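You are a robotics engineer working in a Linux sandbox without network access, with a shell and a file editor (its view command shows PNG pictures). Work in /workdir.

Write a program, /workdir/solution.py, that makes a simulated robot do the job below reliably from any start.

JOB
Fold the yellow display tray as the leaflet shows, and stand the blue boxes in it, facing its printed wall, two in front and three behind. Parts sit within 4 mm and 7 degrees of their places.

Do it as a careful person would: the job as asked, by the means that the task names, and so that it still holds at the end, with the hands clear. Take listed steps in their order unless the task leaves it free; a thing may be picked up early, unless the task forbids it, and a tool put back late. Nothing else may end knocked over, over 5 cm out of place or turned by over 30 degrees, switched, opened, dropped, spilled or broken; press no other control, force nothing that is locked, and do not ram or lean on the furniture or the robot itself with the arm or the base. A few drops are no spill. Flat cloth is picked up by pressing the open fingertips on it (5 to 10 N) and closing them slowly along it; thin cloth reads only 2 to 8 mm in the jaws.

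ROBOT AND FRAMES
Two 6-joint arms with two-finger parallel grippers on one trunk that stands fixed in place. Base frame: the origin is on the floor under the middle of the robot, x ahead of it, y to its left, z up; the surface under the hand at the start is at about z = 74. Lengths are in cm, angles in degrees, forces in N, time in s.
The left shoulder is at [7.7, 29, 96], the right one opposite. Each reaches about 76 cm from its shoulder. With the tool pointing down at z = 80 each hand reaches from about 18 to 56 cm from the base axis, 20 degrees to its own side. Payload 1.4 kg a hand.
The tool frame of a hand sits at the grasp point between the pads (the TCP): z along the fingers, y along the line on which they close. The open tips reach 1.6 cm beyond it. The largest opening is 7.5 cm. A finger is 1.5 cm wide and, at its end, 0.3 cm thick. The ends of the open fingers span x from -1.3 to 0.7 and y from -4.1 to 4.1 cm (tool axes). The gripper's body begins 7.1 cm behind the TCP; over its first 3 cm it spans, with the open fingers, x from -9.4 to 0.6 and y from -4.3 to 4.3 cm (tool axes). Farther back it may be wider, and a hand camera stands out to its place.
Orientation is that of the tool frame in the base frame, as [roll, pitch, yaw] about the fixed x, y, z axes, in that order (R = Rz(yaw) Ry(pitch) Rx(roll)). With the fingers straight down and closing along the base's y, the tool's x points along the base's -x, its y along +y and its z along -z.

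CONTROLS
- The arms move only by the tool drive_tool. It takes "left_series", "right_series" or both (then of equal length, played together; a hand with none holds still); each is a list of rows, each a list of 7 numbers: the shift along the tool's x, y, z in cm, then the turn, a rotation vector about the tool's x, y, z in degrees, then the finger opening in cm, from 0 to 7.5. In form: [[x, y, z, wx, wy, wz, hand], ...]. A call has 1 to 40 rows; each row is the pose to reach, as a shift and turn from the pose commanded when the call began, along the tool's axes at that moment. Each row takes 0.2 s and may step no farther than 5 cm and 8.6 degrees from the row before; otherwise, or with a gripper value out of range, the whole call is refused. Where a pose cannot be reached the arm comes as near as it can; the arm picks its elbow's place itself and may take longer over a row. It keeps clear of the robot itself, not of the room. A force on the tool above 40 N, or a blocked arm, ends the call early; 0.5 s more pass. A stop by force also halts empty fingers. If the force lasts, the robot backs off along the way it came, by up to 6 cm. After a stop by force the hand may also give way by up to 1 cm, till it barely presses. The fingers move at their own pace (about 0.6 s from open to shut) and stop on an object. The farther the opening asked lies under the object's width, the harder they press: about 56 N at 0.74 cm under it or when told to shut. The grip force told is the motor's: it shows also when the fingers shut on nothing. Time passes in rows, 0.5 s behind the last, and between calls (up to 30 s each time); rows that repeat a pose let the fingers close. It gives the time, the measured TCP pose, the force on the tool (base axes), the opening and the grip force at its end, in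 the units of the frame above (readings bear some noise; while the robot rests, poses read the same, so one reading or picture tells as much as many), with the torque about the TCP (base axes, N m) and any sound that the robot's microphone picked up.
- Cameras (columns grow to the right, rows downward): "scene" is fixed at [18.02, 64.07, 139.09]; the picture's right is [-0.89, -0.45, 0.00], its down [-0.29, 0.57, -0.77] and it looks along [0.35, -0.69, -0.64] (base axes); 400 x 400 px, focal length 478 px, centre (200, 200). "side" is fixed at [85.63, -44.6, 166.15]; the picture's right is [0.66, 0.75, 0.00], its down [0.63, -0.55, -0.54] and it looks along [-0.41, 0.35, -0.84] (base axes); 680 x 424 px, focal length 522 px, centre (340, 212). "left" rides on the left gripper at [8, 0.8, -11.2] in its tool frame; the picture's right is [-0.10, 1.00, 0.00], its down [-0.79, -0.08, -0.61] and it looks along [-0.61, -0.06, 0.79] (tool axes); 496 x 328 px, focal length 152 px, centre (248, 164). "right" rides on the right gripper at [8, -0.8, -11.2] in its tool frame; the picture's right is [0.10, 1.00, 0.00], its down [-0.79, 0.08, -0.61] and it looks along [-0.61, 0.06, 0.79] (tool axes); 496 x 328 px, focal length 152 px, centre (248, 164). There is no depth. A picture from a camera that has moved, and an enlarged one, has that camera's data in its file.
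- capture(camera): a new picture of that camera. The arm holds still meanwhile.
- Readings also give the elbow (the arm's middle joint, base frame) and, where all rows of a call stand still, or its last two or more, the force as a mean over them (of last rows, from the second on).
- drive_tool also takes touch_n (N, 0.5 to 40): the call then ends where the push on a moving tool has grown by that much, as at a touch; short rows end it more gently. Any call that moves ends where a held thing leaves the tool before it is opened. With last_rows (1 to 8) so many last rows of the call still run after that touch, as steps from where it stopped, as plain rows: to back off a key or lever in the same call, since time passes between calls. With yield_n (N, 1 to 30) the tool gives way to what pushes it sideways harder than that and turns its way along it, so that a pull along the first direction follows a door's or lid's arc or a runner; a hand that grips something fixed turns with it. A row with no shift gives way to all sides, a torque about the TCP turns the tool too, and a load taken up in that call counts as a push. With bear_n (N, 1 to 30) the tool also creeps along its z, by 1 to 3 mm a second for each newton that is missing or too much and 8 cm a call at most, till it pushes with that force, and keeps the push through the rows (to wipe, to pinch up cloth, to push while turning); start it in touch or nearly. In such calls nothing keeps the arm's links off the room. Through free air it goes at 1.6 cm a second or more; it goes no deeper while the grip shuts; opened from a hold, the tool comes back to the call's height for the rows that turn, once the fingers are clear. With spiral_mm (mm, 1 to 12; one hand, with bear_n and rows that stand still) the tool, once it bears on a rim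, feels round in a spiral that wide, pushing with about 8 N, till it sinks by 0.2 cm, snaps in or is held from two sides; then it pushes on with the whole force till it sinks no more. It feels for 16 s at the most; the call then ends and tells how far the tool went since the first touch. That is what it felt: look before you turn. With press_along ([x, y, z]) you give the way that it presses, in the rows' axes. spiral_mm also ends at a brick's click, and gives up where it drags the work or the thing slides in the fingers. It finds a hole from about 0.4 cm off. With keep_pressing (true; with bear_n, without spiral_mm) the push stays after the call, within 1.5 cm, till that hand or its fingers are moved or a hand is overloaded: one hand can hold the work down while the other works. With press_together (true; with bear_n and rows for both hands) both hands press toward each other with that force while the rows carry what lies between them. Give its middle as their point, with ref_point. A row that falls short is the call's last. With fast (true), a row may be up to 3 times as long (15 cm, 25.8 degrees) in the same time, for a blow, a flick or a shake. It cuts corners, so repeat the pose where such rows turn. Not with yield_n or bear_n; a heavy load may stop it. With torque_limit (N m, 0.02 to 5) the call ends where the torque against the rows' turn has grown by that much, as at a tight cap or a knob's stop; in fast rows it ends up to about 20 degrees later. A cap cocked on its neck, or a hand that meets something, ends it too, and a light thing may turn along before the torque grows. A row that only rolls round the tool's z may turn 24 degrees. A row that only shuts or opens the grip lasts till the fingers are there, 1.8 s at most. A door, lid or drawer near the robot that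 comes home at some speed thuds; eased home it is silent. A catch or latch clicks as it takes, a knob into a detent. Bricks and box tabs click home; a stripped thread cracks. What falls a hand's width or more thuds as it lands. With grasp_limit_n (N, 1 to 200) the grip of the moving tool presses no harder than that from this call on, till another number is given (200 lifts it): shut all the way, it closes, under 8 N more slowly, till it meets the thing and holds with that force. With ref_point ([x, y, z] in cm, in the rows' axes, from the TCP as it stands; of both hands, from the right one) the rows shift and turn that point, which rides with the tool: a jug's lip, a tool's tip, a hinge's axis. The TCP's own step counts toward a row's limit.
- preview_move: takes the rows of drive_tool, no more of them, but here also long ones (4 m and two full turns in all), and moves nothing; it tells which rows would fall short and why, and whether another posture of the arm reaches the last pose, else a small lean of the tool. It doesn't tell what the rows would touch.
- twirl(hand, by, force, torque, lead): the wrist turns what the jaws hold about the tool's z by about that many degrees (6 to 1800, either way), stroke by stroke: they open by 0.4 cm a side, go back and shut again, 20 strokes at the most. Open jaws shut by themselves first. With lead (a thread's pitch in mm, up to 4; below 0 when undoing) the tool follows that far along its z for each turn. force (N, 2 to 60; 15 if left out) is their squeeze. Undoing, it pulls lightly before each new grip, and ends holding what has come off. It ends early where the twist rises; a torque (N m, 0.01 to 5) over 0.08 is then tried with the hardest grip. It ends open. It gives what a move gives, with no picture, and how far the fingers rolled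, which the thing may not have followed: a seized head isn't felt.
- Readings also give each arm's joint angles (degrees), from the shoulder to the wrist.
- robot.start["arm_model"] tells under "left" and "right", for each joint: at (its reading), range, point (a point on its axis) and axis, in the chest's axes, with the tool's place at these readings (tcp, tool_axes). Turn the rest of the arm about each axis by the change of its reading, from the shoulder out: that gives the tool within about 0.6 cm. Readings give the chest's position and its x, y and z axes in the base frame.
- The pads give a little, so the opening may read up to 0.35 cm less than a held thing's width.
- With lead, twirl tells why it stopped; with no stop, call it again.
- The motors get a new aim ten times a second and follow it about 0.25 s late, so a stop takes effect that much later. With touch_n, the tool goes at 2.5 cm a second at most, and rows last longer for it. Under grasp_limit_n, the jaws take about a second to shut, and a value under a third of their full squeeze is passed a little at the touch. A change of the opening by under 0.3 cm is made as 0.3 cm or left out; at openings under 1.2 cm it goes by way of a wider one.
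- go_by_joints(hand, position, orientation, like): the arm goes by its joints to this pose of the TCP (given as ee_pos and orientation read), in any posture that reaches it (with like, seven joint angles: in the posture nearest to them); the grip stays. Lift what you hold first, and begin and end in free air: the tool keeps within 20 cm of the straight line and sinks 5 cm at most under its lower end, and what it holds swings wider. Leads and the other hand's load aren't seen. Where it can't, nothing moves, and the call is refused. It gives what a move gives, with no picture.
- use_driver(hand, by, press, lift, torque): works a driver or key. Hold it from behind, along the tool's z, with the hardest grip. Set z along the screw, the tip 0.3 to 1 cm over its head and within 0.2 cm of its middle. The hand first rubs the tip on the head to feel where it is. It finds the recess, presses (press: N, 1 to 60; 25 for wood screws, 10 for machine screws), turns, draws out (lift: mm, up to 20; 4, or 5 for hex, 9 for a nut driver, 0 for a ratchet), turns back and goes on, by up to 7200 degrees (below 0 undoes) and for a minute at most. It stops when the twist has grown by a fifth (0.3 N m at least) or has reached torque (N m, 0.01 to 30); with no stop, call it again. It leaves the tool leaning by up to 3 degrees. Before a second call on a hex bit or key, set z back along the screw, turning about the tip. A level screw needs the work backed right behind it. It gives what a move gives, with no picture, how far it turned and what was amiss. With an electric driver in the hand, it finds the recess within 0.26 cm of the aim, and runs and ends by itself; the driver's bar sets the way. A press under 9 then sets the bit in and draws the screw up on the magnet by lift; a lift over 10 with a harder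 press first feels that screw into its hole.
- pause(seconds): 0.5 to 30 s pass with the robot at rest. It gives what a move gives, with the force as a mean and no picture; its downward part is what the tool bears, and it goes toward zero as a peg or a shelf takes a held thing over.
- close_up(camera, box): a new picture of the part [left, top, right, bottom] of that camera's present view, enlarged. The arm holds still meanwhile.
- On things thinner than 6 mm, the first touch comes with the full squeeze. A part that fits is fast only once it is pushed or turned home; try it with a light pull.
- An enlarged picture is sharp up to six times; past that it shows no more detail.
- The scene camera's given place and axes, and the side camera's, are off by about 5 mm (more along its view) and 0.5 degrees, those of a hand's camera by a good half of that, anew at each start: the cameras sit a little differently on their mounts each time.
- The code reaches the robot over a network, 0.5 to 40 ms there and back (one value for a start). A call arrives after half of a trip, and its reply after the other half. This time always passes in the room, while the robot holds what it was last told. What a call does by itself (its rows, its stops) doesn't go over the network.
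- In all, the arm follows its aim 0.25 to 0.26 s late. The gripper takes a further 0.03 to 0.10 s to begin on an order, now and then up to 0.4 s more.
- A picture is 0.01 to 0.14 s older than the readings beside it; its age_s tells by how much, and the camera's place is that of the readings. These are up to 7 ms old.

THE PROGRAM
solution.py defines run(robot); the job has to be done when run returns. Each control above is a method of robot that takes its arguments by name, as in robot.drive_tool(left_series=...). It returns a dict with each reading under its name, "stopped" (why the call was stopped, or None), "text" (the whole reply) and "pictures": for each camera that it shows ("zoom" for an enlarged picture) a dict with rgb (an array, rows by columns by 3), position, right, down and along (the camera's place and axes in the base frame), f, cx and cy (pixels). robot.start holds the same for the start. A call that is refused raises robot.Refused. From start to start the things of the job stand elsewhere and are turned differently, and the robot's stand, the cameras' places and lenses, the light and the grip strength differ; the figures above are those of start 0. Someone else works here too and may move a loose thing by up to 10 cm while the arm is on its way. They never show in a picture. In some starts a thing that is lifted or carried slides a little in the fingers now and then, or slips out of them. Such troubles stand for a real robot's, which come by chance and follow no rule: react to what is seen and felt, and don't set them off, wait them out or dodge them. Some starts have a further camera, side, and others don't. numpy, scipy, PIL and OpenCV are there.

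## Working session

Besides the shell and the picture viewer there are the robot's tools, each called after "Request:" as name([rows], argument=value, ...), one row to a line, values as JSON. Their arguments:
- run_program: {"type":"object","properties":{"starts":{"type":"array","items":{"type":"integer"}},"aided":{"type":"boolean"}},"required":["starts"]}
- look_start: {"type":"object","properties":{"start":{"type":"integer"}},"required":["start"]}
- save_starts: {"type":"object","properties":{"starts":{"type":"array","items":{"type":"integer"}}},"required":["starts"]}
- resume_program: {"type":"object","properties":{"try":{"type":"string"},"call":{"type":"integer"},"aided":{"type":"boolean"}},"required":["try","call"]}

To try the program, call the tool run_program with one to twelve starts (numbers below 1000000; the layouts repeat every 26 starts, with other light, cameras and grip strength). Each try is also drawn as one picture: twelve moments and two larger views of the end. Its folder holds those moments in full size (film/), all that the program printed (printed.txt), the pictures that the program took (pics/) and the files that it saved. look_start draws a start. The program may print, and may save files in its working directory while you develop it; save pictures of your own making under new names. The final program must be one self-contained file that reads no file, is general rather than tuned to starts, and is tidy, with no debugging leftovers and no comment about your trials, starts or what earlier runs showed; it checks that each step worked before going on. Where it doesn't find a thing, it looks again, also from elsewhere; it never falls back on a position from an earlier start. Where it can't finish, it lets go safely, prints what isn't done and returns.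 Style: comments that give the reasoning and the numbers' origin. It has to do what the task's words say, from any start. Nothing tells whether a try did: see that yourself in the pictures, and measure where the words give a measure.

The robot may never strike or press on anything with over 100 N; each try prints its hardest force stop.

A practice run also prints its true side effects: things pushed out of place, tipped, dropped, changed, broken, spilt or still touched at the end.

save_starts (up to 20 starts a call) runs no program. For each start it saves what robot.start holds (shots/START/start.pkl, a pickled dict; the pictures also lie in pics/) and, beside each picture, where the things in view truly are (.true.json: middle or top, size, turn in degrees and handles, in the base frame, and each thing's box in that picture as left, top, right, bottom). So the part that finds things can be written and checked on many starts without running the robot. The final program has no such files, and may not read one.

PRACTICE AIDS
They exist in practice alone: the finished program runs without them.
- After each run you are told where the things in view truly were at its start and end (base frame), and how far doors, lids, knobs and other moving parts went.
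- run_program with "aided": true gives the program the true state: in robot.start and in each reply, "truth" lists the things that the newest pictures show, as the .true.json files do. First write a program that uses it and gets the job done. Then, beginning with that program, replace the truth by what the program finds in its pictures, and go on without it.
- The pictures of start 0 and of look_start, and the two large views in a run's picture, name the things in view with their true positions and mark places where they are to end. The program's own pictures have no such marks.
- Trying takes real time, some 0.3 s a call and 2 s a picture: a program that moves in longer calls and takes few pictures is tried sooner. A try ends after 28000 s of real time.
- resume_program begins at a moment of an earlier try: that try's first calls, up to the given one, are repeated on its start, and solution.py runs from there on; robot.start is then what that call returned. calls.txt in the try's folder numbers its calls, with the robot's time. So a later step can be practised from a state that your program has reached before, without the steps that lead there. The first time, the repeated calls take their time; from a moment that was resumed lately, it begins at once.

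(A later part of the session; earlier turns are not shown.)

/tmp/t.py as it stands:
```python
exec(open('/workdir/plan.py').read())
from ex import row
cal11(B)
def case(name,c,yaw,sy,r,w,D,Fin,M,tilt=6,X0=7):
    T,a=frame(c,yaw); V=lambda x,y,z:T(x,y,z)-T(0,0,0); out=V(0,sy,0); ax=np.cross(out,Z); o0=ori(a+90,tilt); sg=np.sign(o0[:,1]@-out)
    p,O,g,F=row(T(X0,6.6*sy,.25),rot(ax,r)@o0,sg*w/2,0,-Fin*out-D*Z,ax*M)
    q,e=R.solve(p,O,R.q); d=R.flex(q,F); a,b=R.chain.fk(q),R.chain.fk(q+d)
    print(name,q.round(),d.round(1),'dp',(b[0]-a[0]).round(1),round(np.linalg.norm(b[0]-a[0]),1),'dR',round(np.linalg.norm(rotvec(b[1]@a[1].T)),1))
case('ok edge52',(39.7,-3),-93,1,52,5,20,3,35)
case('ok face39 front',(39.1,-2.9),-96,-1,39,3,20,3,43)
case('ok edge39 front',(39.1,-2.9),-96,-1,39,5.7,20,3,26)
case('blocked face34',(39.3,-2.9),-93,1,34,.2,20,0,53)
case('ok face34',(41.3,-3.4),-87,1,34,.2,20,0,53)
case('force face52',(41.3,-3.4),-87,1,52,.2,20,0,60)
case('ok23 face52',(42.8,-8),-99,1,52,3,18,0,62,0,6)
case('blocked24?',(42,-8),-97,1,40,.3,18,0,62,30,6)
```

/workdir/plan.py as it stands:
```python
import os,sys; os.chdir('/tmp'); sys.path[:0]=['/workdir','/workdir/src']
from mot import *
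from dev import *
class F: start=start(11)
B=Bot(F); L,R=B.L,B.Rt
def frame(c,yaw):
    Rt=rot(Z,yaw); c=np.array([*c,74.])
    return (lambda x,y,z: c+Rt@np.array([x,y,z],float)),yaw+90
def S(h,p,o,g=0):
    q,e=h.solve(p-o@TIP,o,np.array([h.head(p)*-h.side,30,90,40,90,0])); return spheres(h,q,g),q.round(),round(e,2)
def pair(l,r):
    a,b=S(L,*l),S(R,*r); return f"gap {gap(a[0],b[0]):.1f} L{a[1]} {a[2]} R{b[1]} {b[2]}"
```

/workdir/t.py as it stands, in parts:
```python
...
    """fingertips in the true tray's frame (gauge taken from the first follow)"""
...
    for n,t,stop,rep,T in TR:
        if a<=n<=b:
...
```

```bash
cd /workdir && cat prog/p3.py prog/p5.py
```

```text
# ---------------------------------------------------------------- the bench

# Where the tray is folded: near enough for the wrists to roll over both long walls, far enough
# for the hand cameras to stay off the robot's stand.
HOME = np.array([36.5, -1.5, -94.0])
# What the hands sweep below a box's height while they fold, in the tray's frame.
ELBOW_ROOM = [strip(-24, 15.5, 24, 15.5), strip(-36, 7.5, 36, 7.5) + 4 * Y]
OVER_BOXES = TABLE_Z + 11.5  # fingertips this high pass over everything on the table

# Views for the right hand, mirrored for the left: x, distance from the middle, z, heading,
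# tilt, roll. They move every joint widely, and the first three cover that side of the table.
LOOKS = [(36, 28, 92, 20, 0, 0), (49, 29, 91, 0, 15, 0), (47, 16, 88, 85, 5, -10),
         (44, 8, 86, 90, 10, -30), (40, 10, 93, 15, 10, 0), (37, 6, 86, 0, 32, 0),
         (40, 2, 86, -40, 10, 10), (39, 10, 86, 0, 5, 30), (40, 16, 86, 0, 8, -15)]


def cloud(parts):
    """Points all over some convex parts: along the lines between each two of their corners."""
    return np.vstack([np.linspace(part[a], part[b], 12).reshape(-1, 3) for part in parts
                      for a, b in [np.triu_indices(len(part), 1)]])


def distance_map(mask):
    """Each cell's distance from the nearest cell of a mask on the table's map."""
    return CELL * cv2.distanceTransform((mask == 0).astype(np.uint8), cv2.DIST_L2, 5)


def footprint(parts):
    return fill(MAP.shape, [cells(part) for part in parts]) > 0


class Bench:
    """What is known of the table, the tray and the boxes, and the looks that keep it true."""

    def __init__(self, robot):
        self.body = Body(robot)
        self.arms = self.body.arms
        self.tray = Tray([*MAP.mean((0, 1))[:2], -90])
        self.boxes = []
        self.open = np.zeros(MAP.shape[:2], bool)  # where bare table or the flat blank was seen

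    def rise(self, *arms):
        """Take the push off, then go straight up. A loaded arm is a bent spring: let go of what
        it leans on, it would strike the table."""
        self.body.move({arm: [arm.now._replace(gap=arm.aim.gap)] for arm in arms})
        paths = {}
        for arm in arms:
            up = arm.aim.raised(max(0, OVER_BOXES - arm.aim.p[2]))
            inward = (arm.chain.points[0] - up.p) * [1, 1, 0]
            ways = [up._replace(p=up.p + share * inward) for share in (0, 0.05, 0.1, -0.05, 0.2)]
            way = next((pose for pose in ways if arm.reaches(pose, room=0.5)), up)
            paths[arm] = [arm.aim.toward(up, 0.2), way]
        self.body.move(paths, step=2.0)

    def park(self, *arms):
        goals = {arm: Pose(np.array([30.0, -38 * arm.sx, 92]), facing(0)) for arm in arms}
        goals = {arm: goal for arm, goal in goals.items() if np.linalg.norm(arm.aim.p - goal.p) > 2}
        low = [arm for arm in goals if arm.aim.p[2] < OVER_BOXES - 0.5]
        if low:
            self.rise(*low)
        if goals:
            self.body.travel(goals)

    def reach_over(self, arm, pose):
        """Go to a pose in free air, with the other arm out of the way."""
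        self.park(self.arms[-arm.sx])
        if arm.aim.p[2] < min(OVER_BOXES, pose.p[2]) - 1.5:
            self.rise(arm)
        self.body.travel({arm: pose})

    def tour(self, looks):
        views = []
        for sx, arm in self.arms.items():
            for x, out, z, heading, tilt, roll in looks:
                pose = Pose(np.array([x, -sx * out, z], float), facing(sx * heading, tilt, sx * roll))
                if arm.reaches(pose):
                    self.reach_over(arm, pose)
                    views.append(self.body.look(arm))
        return views

    def survey(self):
        """Calibrate the arms on the blank, map the table and find the boxes."""
        self.park(*self.arms.values())
        for _ in range(3):  # the views disagree if the blank is moved meanwhile
            views = self.tour(LOOKS)
            self.tray = Tray([*MAP.mean((0, 1))[:2], -90])
            self.tray.search(views[1::3], np.arange(-90, 90, 5))
            if calibrate(self.body, views, self.tray):
                break
            for arm in self.arms.values():
                arm.errors = np.zeros(18)
        else:
            raise Trouble("the flat blank was not found")
        for arm in self.arms.values():
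            arm.aim = arm.pose_at(arm.aim_q)
        green = sum(view.kind_at(view.pixels(MAP)) == GREEN for view in views) >= 2
        near = distance_map(np.pad(green | footprint(self.tray.parts()), 20)) < 7
        self.open = (distance_map(~near) >= 7)[20:-20, 20:-20]  # with what the boxes hide
        self.open &= MAP[..., 0] > STAND[0]
        self.count_boxes(views)

    def count_boxes(self, views=None):
        """Find all five boxes; those that are still where they were keep what is known of them."""
        for looks in (LOOKS[:3], LOOKS[3:], LOOKS):
            views = views or self.tour(looks)
            self.see_tray(views[2::3])
            kept = []
            for box in self.boxes:
                blue, seen = np.sum([box.blue_share(view) for view in box.best_views(views)], 0)
                if blue > 0.7 * seen > 0:
                    kept.append(box)
            self.boxes = kept + find_boxes(views, self.open, kept, len(PLACES) - len(kept))
            if len(self.boxes) == len(PLACES):
                return
            views = None
        raise Trouble(f"only {len(self.boxes)} boxes were found")

    def see_tray(self, views, *change):
        """Follow the tray in these views, or else look for it from elsewhere."""
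        if not (self.tray.follow(views, *change) or self.tray.follow(self.tour(LOOKS[2:5:2]), *change)):
            raise Trouble("the tray was lost from sight")

    def floor_under(self, point):
        return CARD if (np.abs(self.tray.local(point)[:2]) < [END_X[0], WALL_Y]).all() else 0.0

    def place(self, index):
        return Box.resting(self.tray.point((*PLACES[index], 0)), self.tray.yaw, floor=CARD)


# ---------------------------------------------------------------- moving boxes

class Grasp(namedtuple("Grasp", "arm p R width")):
    """A hand's pose in a box's frame, and the box's width between the jaws."""

    def on(self, box, gap=0.0):
        return Pose(box.middle + box.R @ self.p, box.R @ self.R, gap)

    def holding(self, hand):
        R = hand.R @ self.R.T
        return Box(hand.p - R @ self.p, R)


class Porter:
    """Plans and makes the moves of boxes."""

    GRIP = 10.0   # N: holds the 110 g many times over and spares the carton
    WEIGHT = 1.1  # N

    def __init__(self, bench):
        self.bench, self.body = bench, bench.body

    def obstacles(self, box):
        others = [other.corners() for other in self.bench.boxes if other is not box]
        points = cloud(self.bench.tray.parts() + others)
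        return points[points[:, 2] > TABLE_Z + 0.6]

    def opening(self, grasp, box):
        """In the tray the rows stand 2.5 cm apart, which leaves the fingers little room."""
        return min(7.5, grasp.width + (1.1 if self.bench.floor_under(box.middle) else 2.2))

    @staticmethod
    def has_room(arm, pose, obstacles):
        balls = hand_balls(pose)
        return ((balls[:, 2] - balls[:, 3]).min() > TABLE_Z + 0.2
                and arm.reaches(pose)
                and (cdist(balls[:, :3], obstacles).min(1) - balls[:, 3]).min() > 0.1)

    def grasps(self, box, obstacles):
        """The ways to take a box 1.8 cm under its top, the most upright first. Leaning the
        fingers about the jaws' line gains reach, and lets a fallen box be stood up."""
        found = []
        for tilt in (0, 15, 30, 42, 52) if box.standing else (60, 70, 90, 45, 30, 105, 120, 15, 135):
            for turn, arm in itertools.product((0, 180, 90, 270), self.bench.arms.values()):
                R = facing(turn, tilt)
                grasp = Grasp(arm, (BOX[2] / 2 - 1.8) * Z + R[:, 2], R, BOX[0 if turn % 180 else 1])
                pose = grasp.on(box, self.opening(grasp, box))
                if self.has_room(arm, pose, obstacles) and arm.reaches(self.over(pose)):
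                    found.append(grasp)
        return found

    @staticmethod
    def over(pose):
        return pose.raised(max(4, OVER_BOXES - pose.p[2]))

    def route(self, grasp, box, goal, obstacles):
        """The hand's poses from over a box to over its goal, as low as the way allows, or None."""
        arm, start, end = grasp.arm, grasp.on(box), grasp.on(goal)
        if not (self.has_room(arm, grasp.on(goal, self.opening(grasp, goal)), obstacles)
                and arm.reaches(self.over(end))):
            return None

        def heading(pose):  # counted from the arm's own direction, as the last joint's stops are
            radial = turn_between(Z, X, pose.p - arm.chain.points[0])
            return radial + wrap(turn_between(Z, Y, pose.R[:, 1]) - radial)

        turn = heading(end) - heading(start)
        unturned = end._replace(R=rot(Z, -turn) @ end.R)
        level = [start.toward(unturned, t) for t in np.linspace(0, 1, 13)]
        level = [pose._replace(R=rot(Z, turn * i / 12) @ pose.R, load=np.r_[self.WEIGHT * Z, 0, 0, 0])
                 for i, pose in enumerate(level)]

        def clear(pose):
            return (grasp.holding(pose).distance(obstacles).min() > 0.9
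                    and self.has_room(arm, pose, obstacles))

        # Lifts that pass over the blank, a wall, a box. One that slips out low stays upright.
        lifts = (1.5 if box.standing else 3.5, 7.0, 9.7)
        least = [next((lift for lift in lifts if clear(pose.raised(lift))), lifts[-1]) for pose in level]
        way = [pose.raised(max(least[max(0, i - 1):i + 2])) for i, pose in enumerate(level)]
        return way if all(map(clear, way)) else None

    def plan(self, box, goals):
        """The first of the goals that the box can be carried to, with the grasp for it."""
        obstacles = self.obstacles(box)
        grasps = self.grasps(box, obstacles)
        for goal in goals if grasps else ():
            for grasp in grasps:
                slim = grasp.width == BOX[1] and -grasp.R[2, 2] > cos(35)  # as the tray needs it
                if (slim or not self.bench.floor_under(goal.middle)) and self.route(grasp, box, goal, obstacles):
                    return grasp, goal
        return None

    def spots(self, box, keep_out):
        """Free spots on the table, the nearest first, and those last that would hinder folding."""
        bench = self.bench
        others = footprint([other.corners() for other in bench.boxes if other is not box])
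        edge = distance_map(~bench.open)
        free = ((edge > 4.5) & (np.roll(edge, -10, 0) > 4.5)  # the hand overhangs toward the leaflet
                & (distance_map(others) > 6)
                & (distance_map(keep_out | footprint(bench.tray.parts())) > 4.2))
        hinders = distance_map(footprint([Tray(HOME).point(part) for part in ELBOW_ROOM])) < 6
        out = np.min([np.linalg.norm((MAP - arm.chain.points[0])[..., :2], axis=-1)
                      for arm in bench.arms.values()], 0)
        cost = (np.linalg.norm(MAP - box.middle, axis=-1) + 80 * hinders * (not bench.tray.locked[3])
                + 2 * np.abs(out - np.clip(out, 22, 47)))  # the span of an upright hand
        spots, cost = MAP[::3, ::3][free[::3, ::3]], cost[::3, ::3][free[::3, ::3]]
        return spots[np.argsort(cost)]

    def waiting_places(self, box, keep_out):
        """Places from which one hand can later take the box straight into the tray."""
        obstacles = self.obstacles(box)
        for spot in self.spots(box, keep_out)[:400]:
            arm = self.bench.arms[1 if spot[1] < HOME[1] else -1]
            radial = turn_between(Z, X, spot - arm.chain.points[0])
            for heading in radial + arm.sx * np.array([0, 30, -30, 60, -60, 90]):
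                hands = (Pose(spot + 5.5 * Z, facing(heading, tilt), 6) for tilt in (0, 15, 30))
                if any(self.has_room(arm, hand, obstacles) and arm.reaches(hand.raised(10.5), room=8)
                       for hand in hands):
                    yield Box.resting(spot, heading + 90 + 90 * arm.sx)

    def lying_places(self, box, keep_out):
        """Places near an arm, with the top pointing away, from which a fallen box can be stood up."""
        up = np.eye(3)[np.abs(box.R[2, :2]).argmax()]
        up *= np.sign(box.R[2] @ up)
        for spot, arm in itertools.product(self.spots(box, keep_out), self.bench.arms.values()):
            out = (spot - arm.chain.points[0]) * [1, 1, 0]
            if 27 < np.linalg.norm(out) < 39 and np.linalg.norm(spot - box.middle) > 4:
                yield Box.resting(spot, turn_between(Z, X, out), np.array([Z, np.cross(up, Z), up]))

    def measure(self, box, view):
        """Update a box from a near view; returns whether it is there."""
        box.looks += 1
        inside = self.bench.floor_under(box.middle)
        # The tray's walls hide what is lower than they are.
        seen = box.measured([view], 1.2, WALL + 0.5 if inside and box.standing else None)
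        named = (seen if seen.share > 0.4 else box).by_name(view) if box.standing else None
        if not named and seen.share < 0.55:
            return False
        seen = named or seen
        box.middle, box.R, box.read = seen.middle, seen.R, seen.read
        return True

    def approach(self, box, goals):
        """Hover over a box until a look from there confirms the plan for it."""
        for _ in range(5):
            plan = self.plan(box, goals())
            if not plan:
                return None
            arm = plan[0].arm
            hover = self.over(plan[0].on(box, 7.5))
            self.bench.reach_over(arm, hover)
            before = Box(box.middle, box.R)
            if not self.measure(box, self.body.look(arm)):
                raise Trouble("a box is not where it was")
            if np.abs(box.corners() - before.corners()).max() < 1.0 and next(iter(goals()), None):
                return plan
        raise Trouble("a box could not be measured")

    def lower(self, arm, pose):
        self.body.move({arm: [pose]})
        off = arm.now.p - pose.p
        if off[2] > 0.9 or np.linalg.norm(off[:2]) > 1.1:
            raise Trouble("something is in the hand's way")

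    def carry(self, box, goals):
        """Take a box to the first of goals() that can be reached; returns whether there was one."""
        plan = self.approach(box, goals)
        way = plan and self.route(plan[0], box, plan[1], self.obstacles(box))
        if not way:
            return False
        grasp, goal = self.pick(plan[0], box), plan[1]
        arm, body = grasp.arm, self.body
        body.move({arm: way[:1]}, step=1.5)
        body.move({arm: way[1:] + way[-1:]}, step=2.5, turn=8.0)
        self.check_hold(grasp)
        try:
            goal = self.put(grasp, goal, goals)
        except Trouble:  # back to where it stood, which is the one place known to be free
            self.check_hold(grasp)
            body.move({arm: way[::-1]}, step=2.0, turn=8.0)
            raise
        box.middle, box.R = goal.middle, goal.R
        if self.bench.floor_under(goal.middle):
            box.placings += 1
            self.inspect(arm)
        elif not self.measure(box, body.look(arm)):
            raise Trouble("a box did not stay where it was put")
        return True

    def pick(self, grasp, box):
        """Close the jaws on a box; returns the grasp as it came out."""
        arm, pose = grasp.arm, grasp.on(box, self.opening(grasp, box))
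        self.body.move({arm: [pose.raised(3.8)] * 2}, step=2.0)
        self.body.settle(arm, 0.25)
        self.lower(arm, pose)
        self.body.move({arm: [pose._replace(gap=0.0)] * 6}, grip=self.GRIP)
        self.check_hold(grasp)
        off = pose.R @ ((arm.now.p - pose.p) @ pose.R * [1, 0, 1])  # the jaws centre the box
        return grasp._replace(p=grasp.p + off @ box.R)

    def put(self, grasp, goal, goals):
        """Set down a box that is held over its goal; returns the goal as last seen."""
        arm, view, inside = grasp.arm, self.body.look(grasp.arm), self.bench.floor_under(goal.middle)
        if inside:
            if not self.bench.tray.follow([view]) or goal.distance(goals()[0].corners()).max() > 0.8:
                raise Trouble("the tray is not where it was")
            goal = goals()[0]
        pose = self.as_held(grasp, view).on(goal)._replace(load=arm.aim.load)
        self.body.move({arm: [pose.raised(arm.aim.p[2] - pose.p[2])]})
        for height, within in ((0.9, 0.15), (0.25, 0.08)) if inside else ((0.9, 0.4),):
            self.lower(arm, pose.raised(height))
            self.body.settle(arm, within)
        self.check_hold(grasp)
        opened = Pose(pose.p, pose.R, self.opening(grasp, goal))
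        self.body.move({arm: [pose] * 2 + [pose._replace(gap=opened.gap)] + [opened] * 2})
        self.body.move({arm: [opened.raised(3.5)] + [self.over(opened)._replace(gap=7.5)] * 3})
        return goal

    def inspect(self, arm):
        """Measure the tray and the boxes in it in one picture from straight above, so that the
        camera's own errors cancel."""
        bench = self.bench
        poses = (bench.tray.pose(arm.sx, Pose(np.array([0, y, 11.5]), facing(90, tilt), 7.5))
                 for y in (11, 5, -1) for tilt in (20, 35))
        bench.reach_over(arm, next((pose for pose in poses if arm.reaches(pose)), arm.aim))
        view = self.body.look(arm)
        bench.see_tray([view])
        if not all([self.measure(box, view) for box in bench.boxes if bench.floor_under(box.middle)]):
            raise Trouble("a box in the tray is not where it was")

    @staticmethod
    def check_hold(grasp):
        if not -0.6 < grasp.arm.width - grasp.width < 0.5:
            raise Trouble("a box is not in the jaws")

    @staticmethod
    def as_held(grasp, view):
        """The grasp as the hand's camera shows it: a box may slide and turn between the pads."""
        hand, box = view.hand, grasp.holding(view.hand)
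        named = box.by_name(view)
        if named:
            box.middle += hand.R @ ((named.middle - box.middle) @ hand.R * [1, 0, 1])

        def slid(x):
            turn = rot(hand.R[:, 1], x[2])
            return Box(hand.p + turn @ (box.middle - hand.p) + hand.R @ [x[0], 0, x[1]], turn @ box.R)

        found = fit(lambda x: [slid(x).corners()], np.zeros(3), [0.3, 0.2, 3], [view], BLUE,
                    above=WALL + 0.5)
        if found.share > 0.6 and np.abs(slid(found.x).corners() - box.corners()).max() > 0.7:
            box = slid(found.x)
        return grasp._replace(p=box.R.T @ (hand.p - box.middle), R=box.R.T @ hand.R)

    def set_aside(self, box, keep_out):
        if not (self.carry(box, lambda: self.waiting_places(box, keep_out))
                or not box.standing and self.carry(box, lambda: self.lying_places(box, keep_out))):
            raise Trouble("a box cannot be moved from where it is")

    def clear(self, keep_out):
        """Set aside every box that stands on these cells of the map."""
        for _ in range(2 * len(PLACES)):
            boxes = [box for box in self.bench.boxes if (footprint([box.corners()]) & keep_out).any()]
            if not boxes:
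                return
            self.set_aside(max(boxes, key=lambda box: (bool(self.grasps(box, self.obstacles(box))),
                                                       box.middle[0])), keep_out)
        raise Trouble("boxes remain in the way")


# ---------------------------------------------------------------- the job

class Job:
    def __init__(self, robot):
        self.refused = robot.Refused
        self.bench = Bench(robot)
        self.porter = Porter(self.bench)
        self.folder = Folder(self.bench, self.porter)

    def let_go(self):
        """Set down what the hands hold, unload and open them, and take them clear. The working
        hand goes before the one that pins the tray, and one that is hemmed in gets another turn."""
        bench = self.bench
        arms = sorted(bench.arms.values(), key=lambda arm: arm.now.p[2], reverse=True)
        for arm in arms * 2:
            with contextlib.suppress(Trouble, self.refused):
                while arm.width > 3 > arm.aim.gap and arm.aim.p[2] > max(TABLE_Z + 1, arm.now.p[2] - 0.7):
                    bench.body.move({arm: [arm.aim.raised(-0.8)]}, step=0.5)
                if arm.aim.p[2] < OVER_BOXES - 0.5 or arm.width > arm.aim.gap + 1:
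                    gap = min(7.5, arm.width + 1.2) if arm.width > 0.1 else 0.0
                    bench.body.move({arm: [arm.now._replace(gap=arm.aim.gap)]
                                     + [arm.now._replace(gap=gap)] * 3})
                    bench.rise(arm)
        with contextlib.suppress(Trouble, self.refused):
            bench.park(*arms)

    def until(self, what, done, step, tries):
        """Repeat a step till it is done. After any trouble, let go and look at everything anew."""
        why = "it did not hold"
        for _ in range(tries):
            if done():
                return
            try:
                step()
            except (Trouble, self.refused) as trouble:
                why = str(trouble)
                print(f"{what}: {why}; looking again")
                self.let_go()
                self.bench.count_boxes()
                for sx in SIDES:
                    if not self.bench.tray.locked[Tray.ENDS[sx][0]]:
                        self.folder.look(sx)
        if not done():
            raise Trouble(f"{what} and all after it: {why}")

    def fold(self):
        folder, tray = self.folder, self.bench.tray

        def with_room(step, *sides):
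            return lambda: (folder.make_room(), step(*sides))

        for sx in SIDES:
            self.until("creasing an end flap", lambda: folder.flap_height(sx) > 1.45,
                       with_room(folder.bend_flap, sx), 8)
        for sy in SIDES:
            self.until("raising a long wall", lambda: tray.state[Tray.WALLS[sy]] > 85,
                       with_room(folder.raise_wall, sy), 12)
        for sx, sy in itertools.product((-1, 1), repeat=2):
            self.until("folding an ear in", lambda: tray.state[Tray.EARS[sx, sy]] > 70,
                       with_room(folder.turn_ear, sx, sy), 5)
        for sx in SIDES:
            self.until("locking an end wall", lambda: tray.locked[Tray.ENDS[sx][0]],
                       with_room(folder.close_end, sx), 5)

    def misfit(self, box, index):
        """How far a box is from a place, as a share of the 4 mm and 7 degrees allowed."""
        place = self.bench.place(index)
        return max(np.linalg.norm((box.middle - place.middle)[:2]) / 0.4,
                   abs(wrap(box.yaw - place.yaw, 360 if box.read > 0.7 else 180)) / 7,
                   0 if box.standing else np.inf)

    def next_place(self):
        """The first place in the leaflet's order that no box fills well. The rest of what is
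        allowed is a margin for the measurement; it shrinks as a box is set down again and again."""
        return next((index for index in range(len(PLACES))
                     if all(self.misfit(box, index) > min(0.5 + 0.07 * box.placings, 0.8)
                            for box in self.bench.boxes)), None)

    def fill_next(self):
        bench, porter, index = self.bench, self.porter, self.next_place()
        place = bench.place(index)
        loose = [box for box in bench.boxes
                 if all(self.misfit(box, i) > 3 for i in range(len(PLACES)) if i != index)]
        loose.sort(key=lambda box: (not bench.floor_under(box.middle),
                                    np.linalg.norm(box.middle - place.middle)))
        box = loose[0]

        def goals():  # a box too far out to read its name is brought nearer first
            return [bench.place(index)] if box.read or box.looks != 1 else []

        if not porter.carry(box, goals):
            porter.set_aside(box, footprint([]))

    def run(self):
        self.bench.survey()
        self.fold()
        self.until("standing the boxes in the tray", lambda: self.next_place() is None,
                   self.fill_next, 25)
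        self.bench.park(*self.bench.arms.values())


def run(robot):
    job = Job(robot)
    try:
        job.run()
        print("Done: the tray is locked and the five boxes stand in their places.")
    except (Trouble, robot.Refused) as trouble:
        print(f"Not done: {trouble}")
        job.let_go()
```

```bash
cd /workdir && cat hooks.py mk.sh t.py mock.py x1.py ed.py
```

```text
# ================= DEV HOOKS =================
import pickle, time, traceback, glob
np.set_printoptions(precision=2, suppress=True, linewidth=200)
class Spy:
    def __init__(s, robot, n0):
        s.r=robot; s.start=robot.start; s.Refused=robot.Refused; s.n=n0; s.t=0; s.truth=robot.start.get('truth'); s.last=robot.start
    def __getattr__(s, name):
        f=getattr(s.r,name)
        def g(**k):
            rep=f(**k); s.n+=1; s.t=rep.get('time',s.t); s.truth=rep.get('truth'); s.last=rep
            if rep.get('stopped') and 'left the tool' not in rep['stopped']: LOG('   STOP',rep['stopped'][:160])
            elif 'out of reach' in rep['text']: LOG('   TEXT',[l for l in rep['text'].split('\n') if 'out of reach' in l][0][:200])
            if rep.get('heard'): LOG('   heard',rep['heard'])
            if name=='drive_tool': TRACE.append((s.n,s.t,rep.get('stopped'),{a:rep[a] for a in rep if a.startswith(('left_','right_'))},s.truth))
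            return rep
        return g
OUT=None; SPY=None; VIEWS=[]; STATES={}; TRACE=[]; DEPTH=[0]; FOLLOWS=[]
def LOG(*a):
    print(f'{SPY.n:4d} {SPY.t:5.0f}', *a, file=OUT, flush=True)
def true_tray(T):
    st=np.full(15,np.nan)
    for t in T or []:
        n=t['name']
        if n=='yellow display tray': st[:2]=t['centre'][:2]; st[2]=t['yaw']
        elif n.startswith('yellow display tray') and 'now' in t:
            w=n.split()[3:]
            if w[0] in('front','back'): st[Tray.WALLS[1 if w[0]=='back' else -1]]=t['now']
            else:
                sx=1 if w[0]=='right' else -1
                if w[2]=='ear': st[Tray.EARS[sx,1 if w[1]=='back' else -1]]=t['now']
                else: st[Tray.ENDS[sx][{'outer':0,'wall':1,'inner':2}[w[1]]]]=t['now']
    return st
def fmt(st):
    f=lambda v:' '.join('-' if np.isnan(x) else f'{x:.0f}' for x in v)
    return f'({st[0]:.1f} {st[1]:.1f} {st[2]:.1f}) W {f(st[3:5])} E {f(st[5:9])} R {f(st[9:12])} L {f(st[12:])}'
def true_boxes(T):
    st=true_tray(T)
    if np.isnan(st[0]): return []
    tr=Tray(st[:3])
    return [(tr.local(np.array(t['centre'])),wrap(t['yaw']-st[2]),t.get('tilt',0)) for t in T if t['name']=='cistern block box']
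def snapshot(job):
    b=job.bench
    return dict(arms={k:{n:(tuple(v) if isinstance(v,Pose) else v) for n,v in vars(a).items() if n in('errors','sense','sent','aim','aim_q','q')} for k,a in b.arms.items()},
      heard=b.body.heard,tray=b.tray.state.copy(),locked=b.tray.locked.copy(),open=b.open,boxes=[dict(vars(x)) for x in b.boxes],
      start={k:(list(v) if k=='pictures' else v) for k,v in SPY.start.items()})
def restore(job,S):
    b=job.bench
    for k,a in b.arms.items():
        for n,v in S['arms'][k].items(): setattr(a,n,Pose(*v) if n in('sent','aim') else v)
    b.body.heard=S['heard']; b.tray=Tray(S['tray']); b.tray.locked=S['locked']; b.open=S['open']; b.boxes=[]
    for d in S['boxes']:
        x=Box(d['middle'],d['R']); vars(x).update(d); b.boxes.append(x)
def bfmt(b): return f'[{b.middle[0]:.1f} {b.middle[1]:.1f} {b.middle[2]-74:.1f} y{b.yaw:.0f}{"" if b.standing else " LYING"}{f" r{b.read:.1f}" if b.read else ""}]'
def hook(cls,name,before=None,after=None):
    f=getattr(cls,name) if isinstance(cls,type) else cls[name]
    def g(*a,**k):
        if before: before(*a,**k)
        r=f(*a,**k)
        if after: after(r,*a,**k)
        return r
    if isinstance(cls,type): setattr(cls,name,staticmethod(g) if isinstance(cls.__dict__[name],staticmethod) else g)
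    else: cls[name]=g
GONE=[0]; COUNT={}; MAXCARRY=24
def letgo(*a):
    LOG('LET GO'); GONE[0]+=1
    if GONE[0]>MAXGO: raise RuntimeError('dev: too many troubles')
_run=run
def run(robot):
    global OUT,SPY,print
    OUT=open('out.txt','w'); S=None
    if RESUME:
        S=pickle.load(open(glob.glob(f'/workdir/runs/{RESUME[0]}*')[0]+'/states.pkl','rb'))[RESUME[1]]
    SPY=Spy(robot,RESUME[1] if RESUME else 0); J=[]
    if S:
        SPY.start={**S['start'],**{k:v for k,v in robot.start.items() if k not in('arm_model','pictures')}}
    def made(r,job,*a):
        J.append(job)
        if S:
            restore(job,S); Bench.survey=lambda self:None
    hook(Job,'__init__',after=made)
    def mark(name):
        def f(self,*a,**k):
            COUNT[name]=COUNT.get(name,0)+1
            if COUNT[name]>{'slide_home':6,'carry':MAXCARRY}.get(name,99): raise RuntimeError('dev: too many '+name)
            STATES.setdefault(SPY.n,snapshot(J[0])); LOG(name,*[bfmt(x) if isinstance(x,Box) else x for x in a if isinstance(x,(int,Box))])
        return f
    for n in 'slide_home bend_flap raise_wall turn_ear close_end press_home'.split(): hook(Folder,n,mark(n))
    hook(Folder,'make_room',lambda *a:STATES.setdefault(SPY.n,snapshot(J[0])))
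    hook(Job,'fill_next',lambda *a:STATES.setdefault(SPY.n,snapshot(J[0])))
    hook(Porter,'carry',mark('carry')); hook(Job,'let_go',letgo)
    def viewed(r,v,*a):
        v.id=len(VIEWS); VIEWS.append(dict(n=SPY.n,rgb=cv2.imencode('.png',v.rgb.astype(np.uint8))[1],kind=cv2.imencode('.png',v.kind)[1],truth=SPY.truth,v=v))
    hook(View,'__init__',after=viewed)
    def follow0(t,views,worked=(),expected=()): FOLLOWS.append(dict(n=SPY.n,state=t.state.copy(),locked=t.locked.copy(),views=[v.id for v in views],worked=list(worked),expected=list(np.broadcast_to(expected,len(worked)))))
    def follow1(r,t,views,options=(),expected=()):
        tt=true_tray(SPY.truth); d=t.state-tt; FOLLOWS[-1]['after']=t.state.copy()
        bad=np.nanmax(np.r_[0,np.abs(d[3:])])>7.5
        if not r or options or bad or VERBOSE: LOG(f'   v{views[-1].id}','see ' if r else 'FAIL',fmt(t.state), '' if np.isnan(d[0]) else f'| d {d[:3].round(1)}')
        if SPY.truth and (bad or not r): LOG('       true',fmt(tt))
    hook(Tray,'follow',follow0,follow1)
    hook(globals(),'calibrate',after=lambda r,*a:LOG('calibrate',r))
    hook(Bench,'count_boxes',after=lambda r,b,*a:LOG('boxes',*[bfmt(x) for x in b.boxes]))
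    def measured(r,p,box,view):
        tr=p.bench.tray; loc=tr.local(box.middle); TB=true_boxes(SPY.truth); s=''
        if TB:
            t=min(TB,key=lambda t:np.linalg.norm(t[0][:2]-loc[:2])); s=f'true {t[0][:2]} {t[1]:.1f}'+(f' tilt {t[2]}' if t[2]>2 else '')
        if not r or VERBOSE or p.bench.floor_under(box.middle): LOG(f'   v{view.id} measure',r,f'{loc[:2]} {wrap(box.yaw-tr.yaw):.1f}',f'r{box.read:.1f}',s)
    hook(Porter,'measure',after=measured)
    def held(r,g,v):
        tr=J[0].bench.tray; b=r.holding(v.hand); loc=tr.local(b.middle); TB=true_boxes(SPY.truth); s=''; e=0
        if TB:
            t=min(TB,key=lambda t:np.linalg.norm(t[0]-loc)); s=f'err {loc-t[0]} true tilt {t[2]}'; e=t[2]
        if VERBOSE or e>2 or np.abs(r.p-g.p).max()>.3 or np.abs(r.R-g.R).max()>.01: LOG(f'   v{v.id} held',g.arm.name,f'w{g.width} t{np.degrees(np.arccos(-g.R[2,2])):.0f}',r.p-g.p,rotvec(r.R@g.R.T),s)
    hook(Porter,'as_held',after=held)
    def settled(r,b,arm,within):
        n=SPY.n-S0[0]; off=arm.now.p-arm.aim.p
        if VERBOSE or np.abs(off).max()>2*within: LOG('   settle',within,n,S0[1],'->',off,'trim',arm.trim)
    S0=[0,0]
    def settling(b,arm,within): S0[:]=SPY.n,arm.now.p-arm.aim.p
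    hook(Body,'settle',settling,settled)
    for h in EXTRA: h(J)
    import builtins
    def print(*a,**k):
        builtins.print(*a,**k)
        if 'file' not in k: LOG('PRINT',*a)
    t0=time.process_time()
    try: _run(SPY)
    except Exception: LOG(*[l for l in traceback.format_exc().split('\n')[-14:] if '~' not in l and '^' not in l])
    LOG('END cpu',round(time.process_time()-t0))
    for d in VIEWS:
        v=d.pop('v'); d.update(f=v.f,centre=v.centre,origin=v.origin,axes=v.axes,arm=v.arm and v.arm.sx,hand=v.arm and tuple(v.hand))
    STATES[-1]=snapshot(J[0])
    pickle.dump(STATES,open('states.pkl','wb')); pickle.dump((VIEWS,FOLLOWS,TRACE),open('views.pkl','wb'))
RESUME=None; MAXGO=4; VERBOSE=False; EXTRA=[]
#!/bin/bash
# mk.sh final | mk.sh dev ['python lines']
cd /workdir
python3 - "$@" <<'PY'
import sys
parts=[open(f'prog/p{i}.py').read().strip('\n') for i in range(1,6)]
s='\n\n\n'.join(parts)+'\n'
if sys.argv[1]=='dev': s+=open('hooks.py').read()+'\n'.join(sys.argv[2:])+'\n'
compile(s,'solution.py','exec'); open('solution.py','w').write(s)
PY
import pickle,time,sys
from dev import grid,truth,bright
for f in sorted(__import__('glob').glob('/workdir/prog/p[0-9].py')): exec(compile(open(f).read(),f,'exec'))
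np.set_printoptions(precision=2,suppress=True,linewidth=190)
class Fake: pass
def load(s,run=62):
    st,L=pickle.load(open(f'/workdir/runs/{run:03d}_start{s}/log.pkl','rb')); r=Fake(); r.start=st; B=Body(r); V=[]
    for cam,rep,arms in L:
        for a in B.arms.values():
            q=arms[a.name][0]; a.sense=np.clip(a.sense+(q-a.q)*2,-1,1); a.reading=Pose(*arms[a.name][1]); a.width=a.reading.gap; a.rounding=a.reading.p-a.chain.forward(q)[0]; a.q=q-a.PLAY*a.sense
        V.append(View(rep['pictures'][cam],B,{'left':B.arms[-1],'right':B.arms[1]}.get(cam)))
    return B,V
PAL=np.array([[0,0,0],[200,200,200],[40,140,60],[240,200,0],[0,60,255]],np.uint8)
def draw(v,parts,im=None,S=1,col=(255,0,0)):
    if im is None: im=cv2.resize(bright(v.rgb,.8),None,fx=S,fy=S,interpolation=cv2.INTER_CUBIC)
    for p in parts:
        if v.depth(p).min()>1: cv2.polylines(im,[cv2.convexHull(np.round(((v.pixels(p)+.5)*S-.5)*16).astype(np.int32))],True,col,1,cv2.LINE_AA,4)
    return im
def loadcal(s):
    B,V=load(s); E,st=pickle.load(open(f'runs/062_start{s}/cal.pkl','rb'))
    for a,e in zip(B.arms.values(),E): a.errors=e
    H=[v for v in V if v.arm]
    for v in H: v.place_camera()
    return B,H,Tray(st)
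import glob
def rdir(r): return glob.glob(f'/workdir/runs/{r}*')[0]
def loadrun(r):
    VV,F,TR=pickle.load(open(rdir(r)+'/views.pkl','rb')); V=[]
    for d in VV:
        v=View.__new__(View); vars(v).update(d); v.rgb=cv2.imdecode(d['rgb'],1).astype(np.float32); v.kind=cv2.imdecode(d['kind'],0)
        if v.hand: v.hand=Pose(*v.hand)
        V.append(v)
    return V,F,TR
_h=open('/workdir/hooks.py').read(); exec(_h[_h.index('def true_tray'):_h.index('def hook')])
def loadjob(r,n=-1):
    S=pickle.load(open(rdir(r)+'/states.pkl','rb'))[n]; f=Fake(); f.start=S['start']; f.Refused=KeyError
    J=Job(f); restore(J,S); return J
def trace(r,a,b,sides=(1,-1),box=False,cut='('):
    """fingertips in the true tray's frame (gauge taken from the first follow)"""
    V,F,TR=loadrun(r); J=loadjob(r); est=Tray((F[0]['state'] if F else J.bench.tray.state)[:3]); tru=Tray(true_tray(TR[0][4])[:3])
    for n,t,stop,rep,T in TR:
        if a<=n<=b:
            st=true_tray(T); s=f'{n} {t:.0f} '+('' if box else fmt(st)[fmt(st).index(cut):])
            for sx in sides:
                arm=J.bench.arms[sx]; arm.sense*=0; arm.read(rep); p=tru.point(est.local(arm.now.p)); l=Tray(st[:3]).local(p)
                s+=f' | {l.round(2 if box else 1)} w{arm.width:.2f} F{np.round(rep[arm.name+"_wrist_force"]).astype(int)}'
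                if box: x=min(true_boxes(T),key=lambda x:np.linalg.norm(x[0]-l)); s+=f' z-axis {(arm.now.R[:,2]@Tray(st[:3]).R)} box {x[0]} {x[1]} {x[2]}'
            print(s,(stop or '')[:40])
def show(r,ids,n=3,true=False):
    V,F,TR=loadrun(r); ims=[]
    for i in ids:
        f=[f for f in F if i in f['views']]
        ims.append(draw(V[i],Tray(f[-1]['after']).parts() if f else []))
    grid(ims,n)
def crop(v,parts,im,S,W=500,H=400):
    c=(v.pixels(np.vstack(parts)).clip(0,[495,327])); c=((c.min(0)+c.max(0))/2*S).astype(int); x=np.clip(c[0]-W//2,0,im.shape[1]-W); y=np.clip(c[1]-H//2,0,im.shape[0]-H); return im[y:y+H,x:x+W]
def showtrue(r,ids,S=2,kind=True):
    from t7 import full_truth
    V,F,TR=loadrun(r); FT=full_truth(V,TR); g=np.r_[(F[0]['state']-FT[0])[:3],np.zeros(12)]; A=[];B=[]
    for i in ids:
        P=Tray(FT[i]+g).parts(); v=V[i]
        A.append(crop(v,P,draw(v,[] if kind else P,S=S),S)); B.append(crop(v,P,draw(v,P,cv2.resize(PAL[v.kind],None,fx=S,fy=S,interpolation=0),S),S))
    grid(A+B*kind,len(ids) if kind else 3)
"""kinematic dry run of the whole job: python3 mock.py 0 1 2 [-v]"""
import t,sys,time
from t import *
from dev import start
VERB='-v' in sys.argv
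def dry(s,S=None):
    r=Fake(); r.start=start(s); r.Refused=KeyError; J=Job(r); b=J.bench; log=[]; worst={'stand':(99,),'room':(99,)}; cur=['']; rows_n=[0]
    def send(self,arms,rows,grip):
        rows_n[0]+=len(rows)+2.5
        for row in rows:
            for a,p in zip(arms,row):
                worst['stand']=min(worst['stand'],(round(off_stand(p),1),cur[0])); 
                if p.p[2]<83: worst['room']=min(worst['room'],(round(a.chain.inverse(p.p,p.R)[1],1),cur[0]))
        for a,p in zip(arms,rows[-1]): a.q=a.aim_q; a.sent=p; a.rounding=0.; a.width=max(p.gap,{12:6.2,15:.25}.get(grip,.25 if a.width==.25 else 0))
    Body.send=send; Body.settle=lambda *a:None; Body.look=lambda s,a:None; Tray.follow=lambda *a:True; t.find_boxes=lambda *a:[]
    def measure(self,box,v):
        box.looks+=1
        if min(-a.aim.R[2,2] for a in b.arms.values())>cos(35): box.read=1
        return True
    Porter.measure=measure; Porter.as_held=staticmethod(lambda g,v:g); Porter.check_hold=staticmethod(lambda g:None); Bench.count_boxes=lambda *a:None
    def survey(self):
        V=[View(p,b.body) for n,p in r.start['pictures'].items()]
        T=truth(s); tr=[x for x in T if x['name']=='yellow display tray'][0]; self.tray=Tray([*tr['centre'][:2],tr['yaw']])
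        self.boxes=[Box.resting(x['centre'],x['yaw']) for x in T if x['name'].startswith('cis')]
        for x in self.boxes: x.read=1.*(x.middle[0]<62)
        o=(sum(v.kind_at(v.pixels(MAP))==GREEN for v in V)>=1)|footprint(self.tray.parts())
        o=cv2.morphologyEx(o.astype(np.uint8),cv2.MORPH_OPEN,np.ones((3,3),np.uint8))
        self.open=cv2.morphologyEx(o,cv2.MORPH_CLOSE,np.ones((25,25),np.uint8))>0
        self.park(*self.arms.values())
        if S: S(J)
    Bench.survey=survey
    def wrap_(name,effect):
        f=ORIG.setdefault(name,getattr(Folder,name))
        def g(self,*a):
            cur[0]=name+str(a); x=f(self,*a); effect(b.tray.state,*a); return x
        setattr(Folder,name,g)
    def sl(st): st[:3]=HOME+DRIFT; log.append('SLIDE')
    def fl(st,sx): st[Tray.ENDS[sx][2]]=25
    def wl(st,sy):
        i=Tray.WALLS[sy]; st[i]={0:12,12:33,33:70,70:89}[round(st[i])]
        if st[i]==89: st[[Tray.EARS[sx,sy] for sx in SIDES]]=-35
    def er(st,sx,sy): st[Tray.EARS[sx,sy]]=84
    def ce(st,sx):
        if st[Tray.ENDS[sx][0]]<80: st[Tray.ENDS[sx]]=90,75,105; b.body.heard+='click click'
        else: log.append('END')
    for n,e in dict(slide_home=sl,bend_flap=fl,raise_wall=wl,turn_ear=er,close_end=ce).items(): wrap_(n,e)
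    car=ORIG.setdefault('car',Porter.carry)
    def carry(self,box,goals):
        cur[0]='carry'; a=box.middle.copy(); x=car(self,box,goals)
        if x:
            arm=min(b.arms.values(),key=lambda m:np.linalg.norm(m.aim.p-box.middle))
            log.append(f'{arm.name[0]}{np.degrees(np.arccos(min(1,-arm.aim.R[2,2]))):.0f}({a[0]:.0f},{a[1]:.0f})>'+('T' if b.floor_under(box.middle) else f'({box.middle[0]:.0f},{box.middle[1]:.0f})')+('' if box.standing else 'L'))
        return x
    Porter.carry=carry; t.print=lambda *a:log.append('!'+cur[0]+' '+str(a[0]).split(': ')[-1][:40])
    t0=time.time()
    try: J.run()
    except Trouble as e: log.append('FAIL '+str(e))
    out=[x for i,x in enumerate(log) if x not in log[max(0,i-1):i]]
    print(s,f'{time.time()-t0:.0f}s {rows_n[0]*.2:.0f}s',*[f'{k} {v[0]} {v[1]}' for k,v in worst.items() if v[0]<1.5],'|',*out,flush=True)
ORIG={}; DRIFT=np.zeros(3)
if __name__=='__main__':
    for s in sys.argv[1:]:
        if s[0]!='-': dry(int(s))
def exp(J):
    def run_(job):
        f=job.folder; sx=XSX
        def way(*points):
            return [finger_at(np.array([END_X[0] + out + 0.2, 0, up]), facing(90, 5, roll), -X, gap,(push_out, 0, push_up)) for out, up, roll, gap, push_out, push_up in points]
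        f.hold(-sx,6.5,-0.6)
        f.travel(sx,*way((12.5, 11, 35, 0, 0, 0))); f.move(sx, way((12.5, 2.5, 35, 0, 0, 0)), step=2.0)
        P=np.array(XPATH,float)
        for a,b in zip(P[:-1],P[1:]):
            for t in ((.5,1) if np.linalg.norm((b-a)[:2])>1.4 else (1,)): f.move(sx,way(a+t*(b-a)),grip=40)
        job.bench.rise(*job.bench.arms.values())
    Job.run=run_
EXTRA=[exp]
class F:
    def __init__(s,n): s.n=f'/workdir/prog/p{n}.py' if isinstance(n,int) else n; s.s=open(s.n).read()
    def r(s,a,b):
        assert s.s.count(a)==1,(s.s.count(a),a); s.s=s.s.replace(a,b); open(s.n,'w').write(s.s); return s
    def between(s,a,b,new):
        i=s.s.index(a); j=s.s.index(b,i+1) if b else len(s.s); s.s=s.s[:i]+new+s.s[j:]; open(s.n,'w').write(s.s); return s
```

```bash
cd /workdir && export OMP_NUM_THREADS=1 OPENBLAS_NUM_THREADS=1 && ls runs | tail -12 && cat runs/072_start0*/out.txt | cut -c1-170 | tail -50
```

```text
064_start1
065_start0
066_start0
066_start1
067_start0
067_start1
067_start2
068_start2
069_start2
070_start0
071_start0
072_start0
 243     0 raise_wall -1
 254   482    v1 see  (36.2 -1.5 -91.9) W 33 90 E -1 -33 1 -35 R 2 -0 15 L 3 1 17 | d [-1.   0.2  1.1]
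 254   482 raise_wall -1
 265   507    v3 see  (36.2 -1.6 -91.8) W 60 90 E -1 -33 1 -35 R 2 -0 15 L 3 1 17 | d [-1.   0.2  1.2]
 265   507 raise_wall -1
 280   530    v5 see  (36.5 -1.6 -91.1) W 84 90 E -22 -33 -21 -35 R 2 -0 15 L 3 1 17 | d [-0.9  0.2  0.9]
 280   530 raise_wall -1
 295   552    v7 see  (36.4 -1.6 -90.9) W 91 90 E -38 -33 -36 -35 R 2 -0 15 L 3 1 17 | d [-1.   0.2  1.1]
 295   552 turn_ear -1 -1
 309   585    v9 see  (36.4 -1.7 -91.2) W 91 90 E -38 -33 -39 -35 R 2 -0 15 L 3 1 17 | d [-1.   0.1  0.8]
 309   585 turn_ear -1 -1
 319   611    v11 see  (36.4 -1.7 -91.1) W 91 90 E -38 -33 -38 -35 R 2 -0 15 L 3 1 17 | d [-1.   0.1  0.9]
 319   611 turn_ear -1 -1
 329   636    v13 see  (36.4 -1.6 -91.2) W 91 90 E -38 -33 -38 -35 R 2 -0 15 L 3 1 17 | d [-1.   0.2  0.8]
 329   636 turn_ear -1 -1
 339   661    v15 see  (36.5 -1.6 -91.1) W 91 90 E -38 -33 -33 -35 R 2 -0 15 L 3 1 17 | d [-0.9  0.2  0.9]
 339   661 turn_ear -1 -1
 350   692    v17 see  (36.3 -1.6 -90.8) W 91 90 E -38 -33 84 -35 R 2 -0 15 L 3 1 17 | d [-1.   0.2  1.2]
 350   692 turn_ear -1 1
 360   718    v19 see  (36.3 -1.5 -90.7) W 91 90 E -38 -33 84 84 R 2 -0 15 L 3 1 17 | d [-1.   0.3  0.3]
 360   718 turn_ear 1 -1
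 375   759    v21 see  (36.3 -1.6 -90.4) W 91 90 E 84 -33 84 84 R 2 -0 15 L 3 1 17 | d [-1.   0.2  0.6]
 375   759 turn_ear 1 1
 385   784    v23 see  (36.3 -1.6 -90.3) W 91 90 E 84 84 84 84 R 2 -0 15 L 3 1 17 | d [-1.   0.2  0.7]
 385   784 close_end 1
 402   832    v25 see  (36.5 -1.6 -89.6) W 91 90 E 84 84 84 84 R 55 77 22 L 3 1 17 | d [-1.  -0.5  0.4]
 402   832        true (37.5 -1.1 -90.0) W 88 86 E - 85 84 83 R - 30 73 L 0 0 20
 402   832 close_end 1
 414   867    v27 see  (36.4 -1.2 -89.5) W 91 90 E 84 84 84 84 R 52 49 54 L 3 1 17 | d [-1.1 -0.1  0.5]
 414   867        true (37.5 -1.1 -90.0) W 90 88 E - 86 84 83 R - 30 73 L 0 0 20
 414   867 close_end 1
 426   905    v29 see  (36.5 -1.1 -89.6) W 91 90 E 84 84 84 84 R 21 49 57 L 3 1 17 | d [-1.   0.   0.4]
 426   905        true (37.5 -1.1 -90.0) W 90 87 E 85 89 84 83 R - - 74 L 0 0 20
 426   905 close_end 1
 439   944    v31 see  (36.6 -1.0 -89.4) W 91 90 E 84 84 84 84 R 23 39 47 L 3 1 17 | d [-1.  -0.1  0.6]
 439   944        true (37.6 -0.9 -90.0) W 90 88 E 85 89 84 83 R - - 58 L 0 0 20
 439   944 close_end 1
 451   980    v33 see  (36.6 -0.8 -89.4) W 91 90 E 84 84 84 84 R 17 -3 101 L 3 1 17 | d [-1.   0.1  0.6]
 451   980        true (37.6 -0.9 -90.0) W 91 87 E 85 89 84 83 R - - 69 L 0 0 20
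 451   980 PRINT Not done: locking an end wall and all after it: it did not hold
 451   980 LET GO
 455   992 END cpu 15
```

```bash
cd /workdir && export OMP_NUM_THREADS=1 OPENBLAS_NUM_THREADS=1 && python3 -c "
from t import *
trace('072_start0',385,420,(1,),cut='W')
"; grep -n "close_end\|press_home" runs/067_start*/out.txt
```

```text
386 787 W 90 88 E - 83 84 83 R - 0 21 L -0 0 20 | [15.3 14.3 14.3] w0.00 F[-3 -1 -2] 
387 789 W 90 88 E - 83 84 83 R - 0 21 L -0 0 20 | [15.4 14.3 14.3] w0.00 F[-3 -1 -1] 
388 791 W 90 88 E 84 83 84 83 R - - 21 L -0 0 20 | [15.4 14.3 14.3] w0.00 F[-3  0 -1] 
389 792 W 90 88 E 84 83 84 83 R - - 21 L -0 0 20 | [15.4 14.3 14.3] w0.00 F[-4  0 -2] 
390 796 W 90 88 E 84 83 84 83 R - - 21 L 0 0 20 | [15.4 14.3 14.3] w0.00 F[-4 -1 -1] 
391 800 W 90 88 E - - 84 83 R -0 0 21 L 0 0 20 | [24.  -0.1 11.5] w0.00 F[ 2 -1  0] 
392 802 W 90 88 E - - 84 83 R -0 0 21 L 0 0 20 | [24.  -0.1  2.5] w0.00 F[0 1 3] 
393 806 W 88 - E 90 90 84 83 R 89 9 39 L 0 0 - | [ 9.9 -0.4  7.5] w0.00 F[-4 -2  2] 
394 813 W 88 86 E 86 - 84 83 R 47 9 69 L 0 0 - | [19.4 -0.6  7.7] w4.37 F[-1  1 -3] 
395 817 W 88 - E 90 89 84 83 R 88 17 128 L 0 0 - | [10.2 -0.4  2.3] w3.69 F[-4 -1  4] 
396 821 W 88 - E 90 90 84 83 R 90 58 122 L 0 0 - | [10.9 -0.5  1.8] w0.86 F[-3 -2 13] 
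397 823 W 88 - E 90 90 84 83 R 90 58 121 L 0 0 - | [10.9 -0.4  2. ] w0.86 F[1 0 0] 
398 827 W 88 86 E 86 - 84 83 R 52 30 73 L 0 0 - | [11.8 -0.4 12. ] w3.46 F[ 0  0 -2] 
399 829 W 88 86 E - - 84 83 R 52 30 73 L 0 0 20 | [17.5 -2.  14.2] w0.00 F[ 2  1 -1] 
401 832 W 88 86 E - 85 84 83 R - 30 73 L 0 0 20 | [16.2 13.8 14.3] w0.00 F[-4  0  0] 
403 837 W 88 86 E - - 84 83 R 52 30 73 L 0 0 20 | [24.5 -0.2 11.5] w0.00 F[ 1 -1  1] 
404 838 W 88 86 E - - 84 83 R 52 30 73 L 0 0 20 | [24.5 -0.2  2.5] w0.00 F[-2  1  2] 
405 843 W 88 - E 86 85 84 83 R 56 30 75 L 0 0 - | [9.7 0.3 7. ] w0.00 F[ 1 -1 -1] 
406 850 W 88 86 E - 84 84 83 R 50 30 73 L 0 0 - | [19.3 -0.1  7.8] w4.37 F[-3  1  0] 
407 854 W 91 - E 150 152 84 83 R 62 28 93 L 0 0 - | [11.6 -0.2  5.3] w3.77 F[-3 -6 20] 
408 858 W 90 - E 88 88 84 83 R 54 42 80 L 0 0 - | [12.3 -0.2  4.9] w0.29 F[-3 -3 30] 
409 860 W 90 - E 88 86 84 83 R 53 38 82 L 0 0 - | [12.6 -0.   5.5] w0.34 F[-2 -1 -1] 
410 862 W 90 88 E - 86 84 83 R 52 30 73 L 0 0 - | [12.  -0.  12.1] w3.54 F[-1  0 -2] 
411 865 W 90 88 E - - 84 83 R 52 30 73 L 0 0 20 | [17.5 -1.5 14.3] w0.00 F[3 1 0] 
413 867 W 90 88 E - 86 84 83 R - 30 73 L 0 0 20 | [15.9 14.2 14.4] w0.00 F[-4 -1 -1] 
415 873 W 90 88 E - - 84 83 R 52 30 73 L 0 0 20 | [24.1 -0.2 11.5] w0.00 F[ 3 -1 -2] 
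416 874 W 90 88 E - - 84 83 R 52 30 73 L 0 0 20 | [24.1 -0.3  2.5] w0.00 F[-2  3  2] 
417 879 W 90 - E 88 86 84 83 R 57 30 74 L 0 0 - | [9.3 0.3 7. ] w0.00 F[-3 -3  0] 
418 886 W 90 88 E - 85 84 83 R 49 30 73 L 0 0 - | [18.9  0.   7.8] w4.45 F[ 2  0 -2] 
419 890 W 91 - E 136 158 84 83 R 64 25 96 L -0 0 - | [11.5 -0.2  5.2] w4.03 F[-2 -7 19] 
420 894 W 91 - E 85 86 84 83 R -0 55 127 L 0 0 - | [15.  -0.4  0.7] w0.16 F[ 4 -4  7] 
runs/067_start2/out.txt:56: 281   560 close_end 1
runs/067_start2/out.txt:59: 293   596 press_home 1
runs/067_start2/out.txt:63: 305   613 close_end -1
runs/067_start2/out.txt:68: 325   661 close_end -1
runs/067_start2/out.txt:69: 325   661 press_home -1
runs/067_start2/out.txt:78: 354   716 close_end -1
runs/067_start2/out.txt:81: 369   759 press_home -1
```

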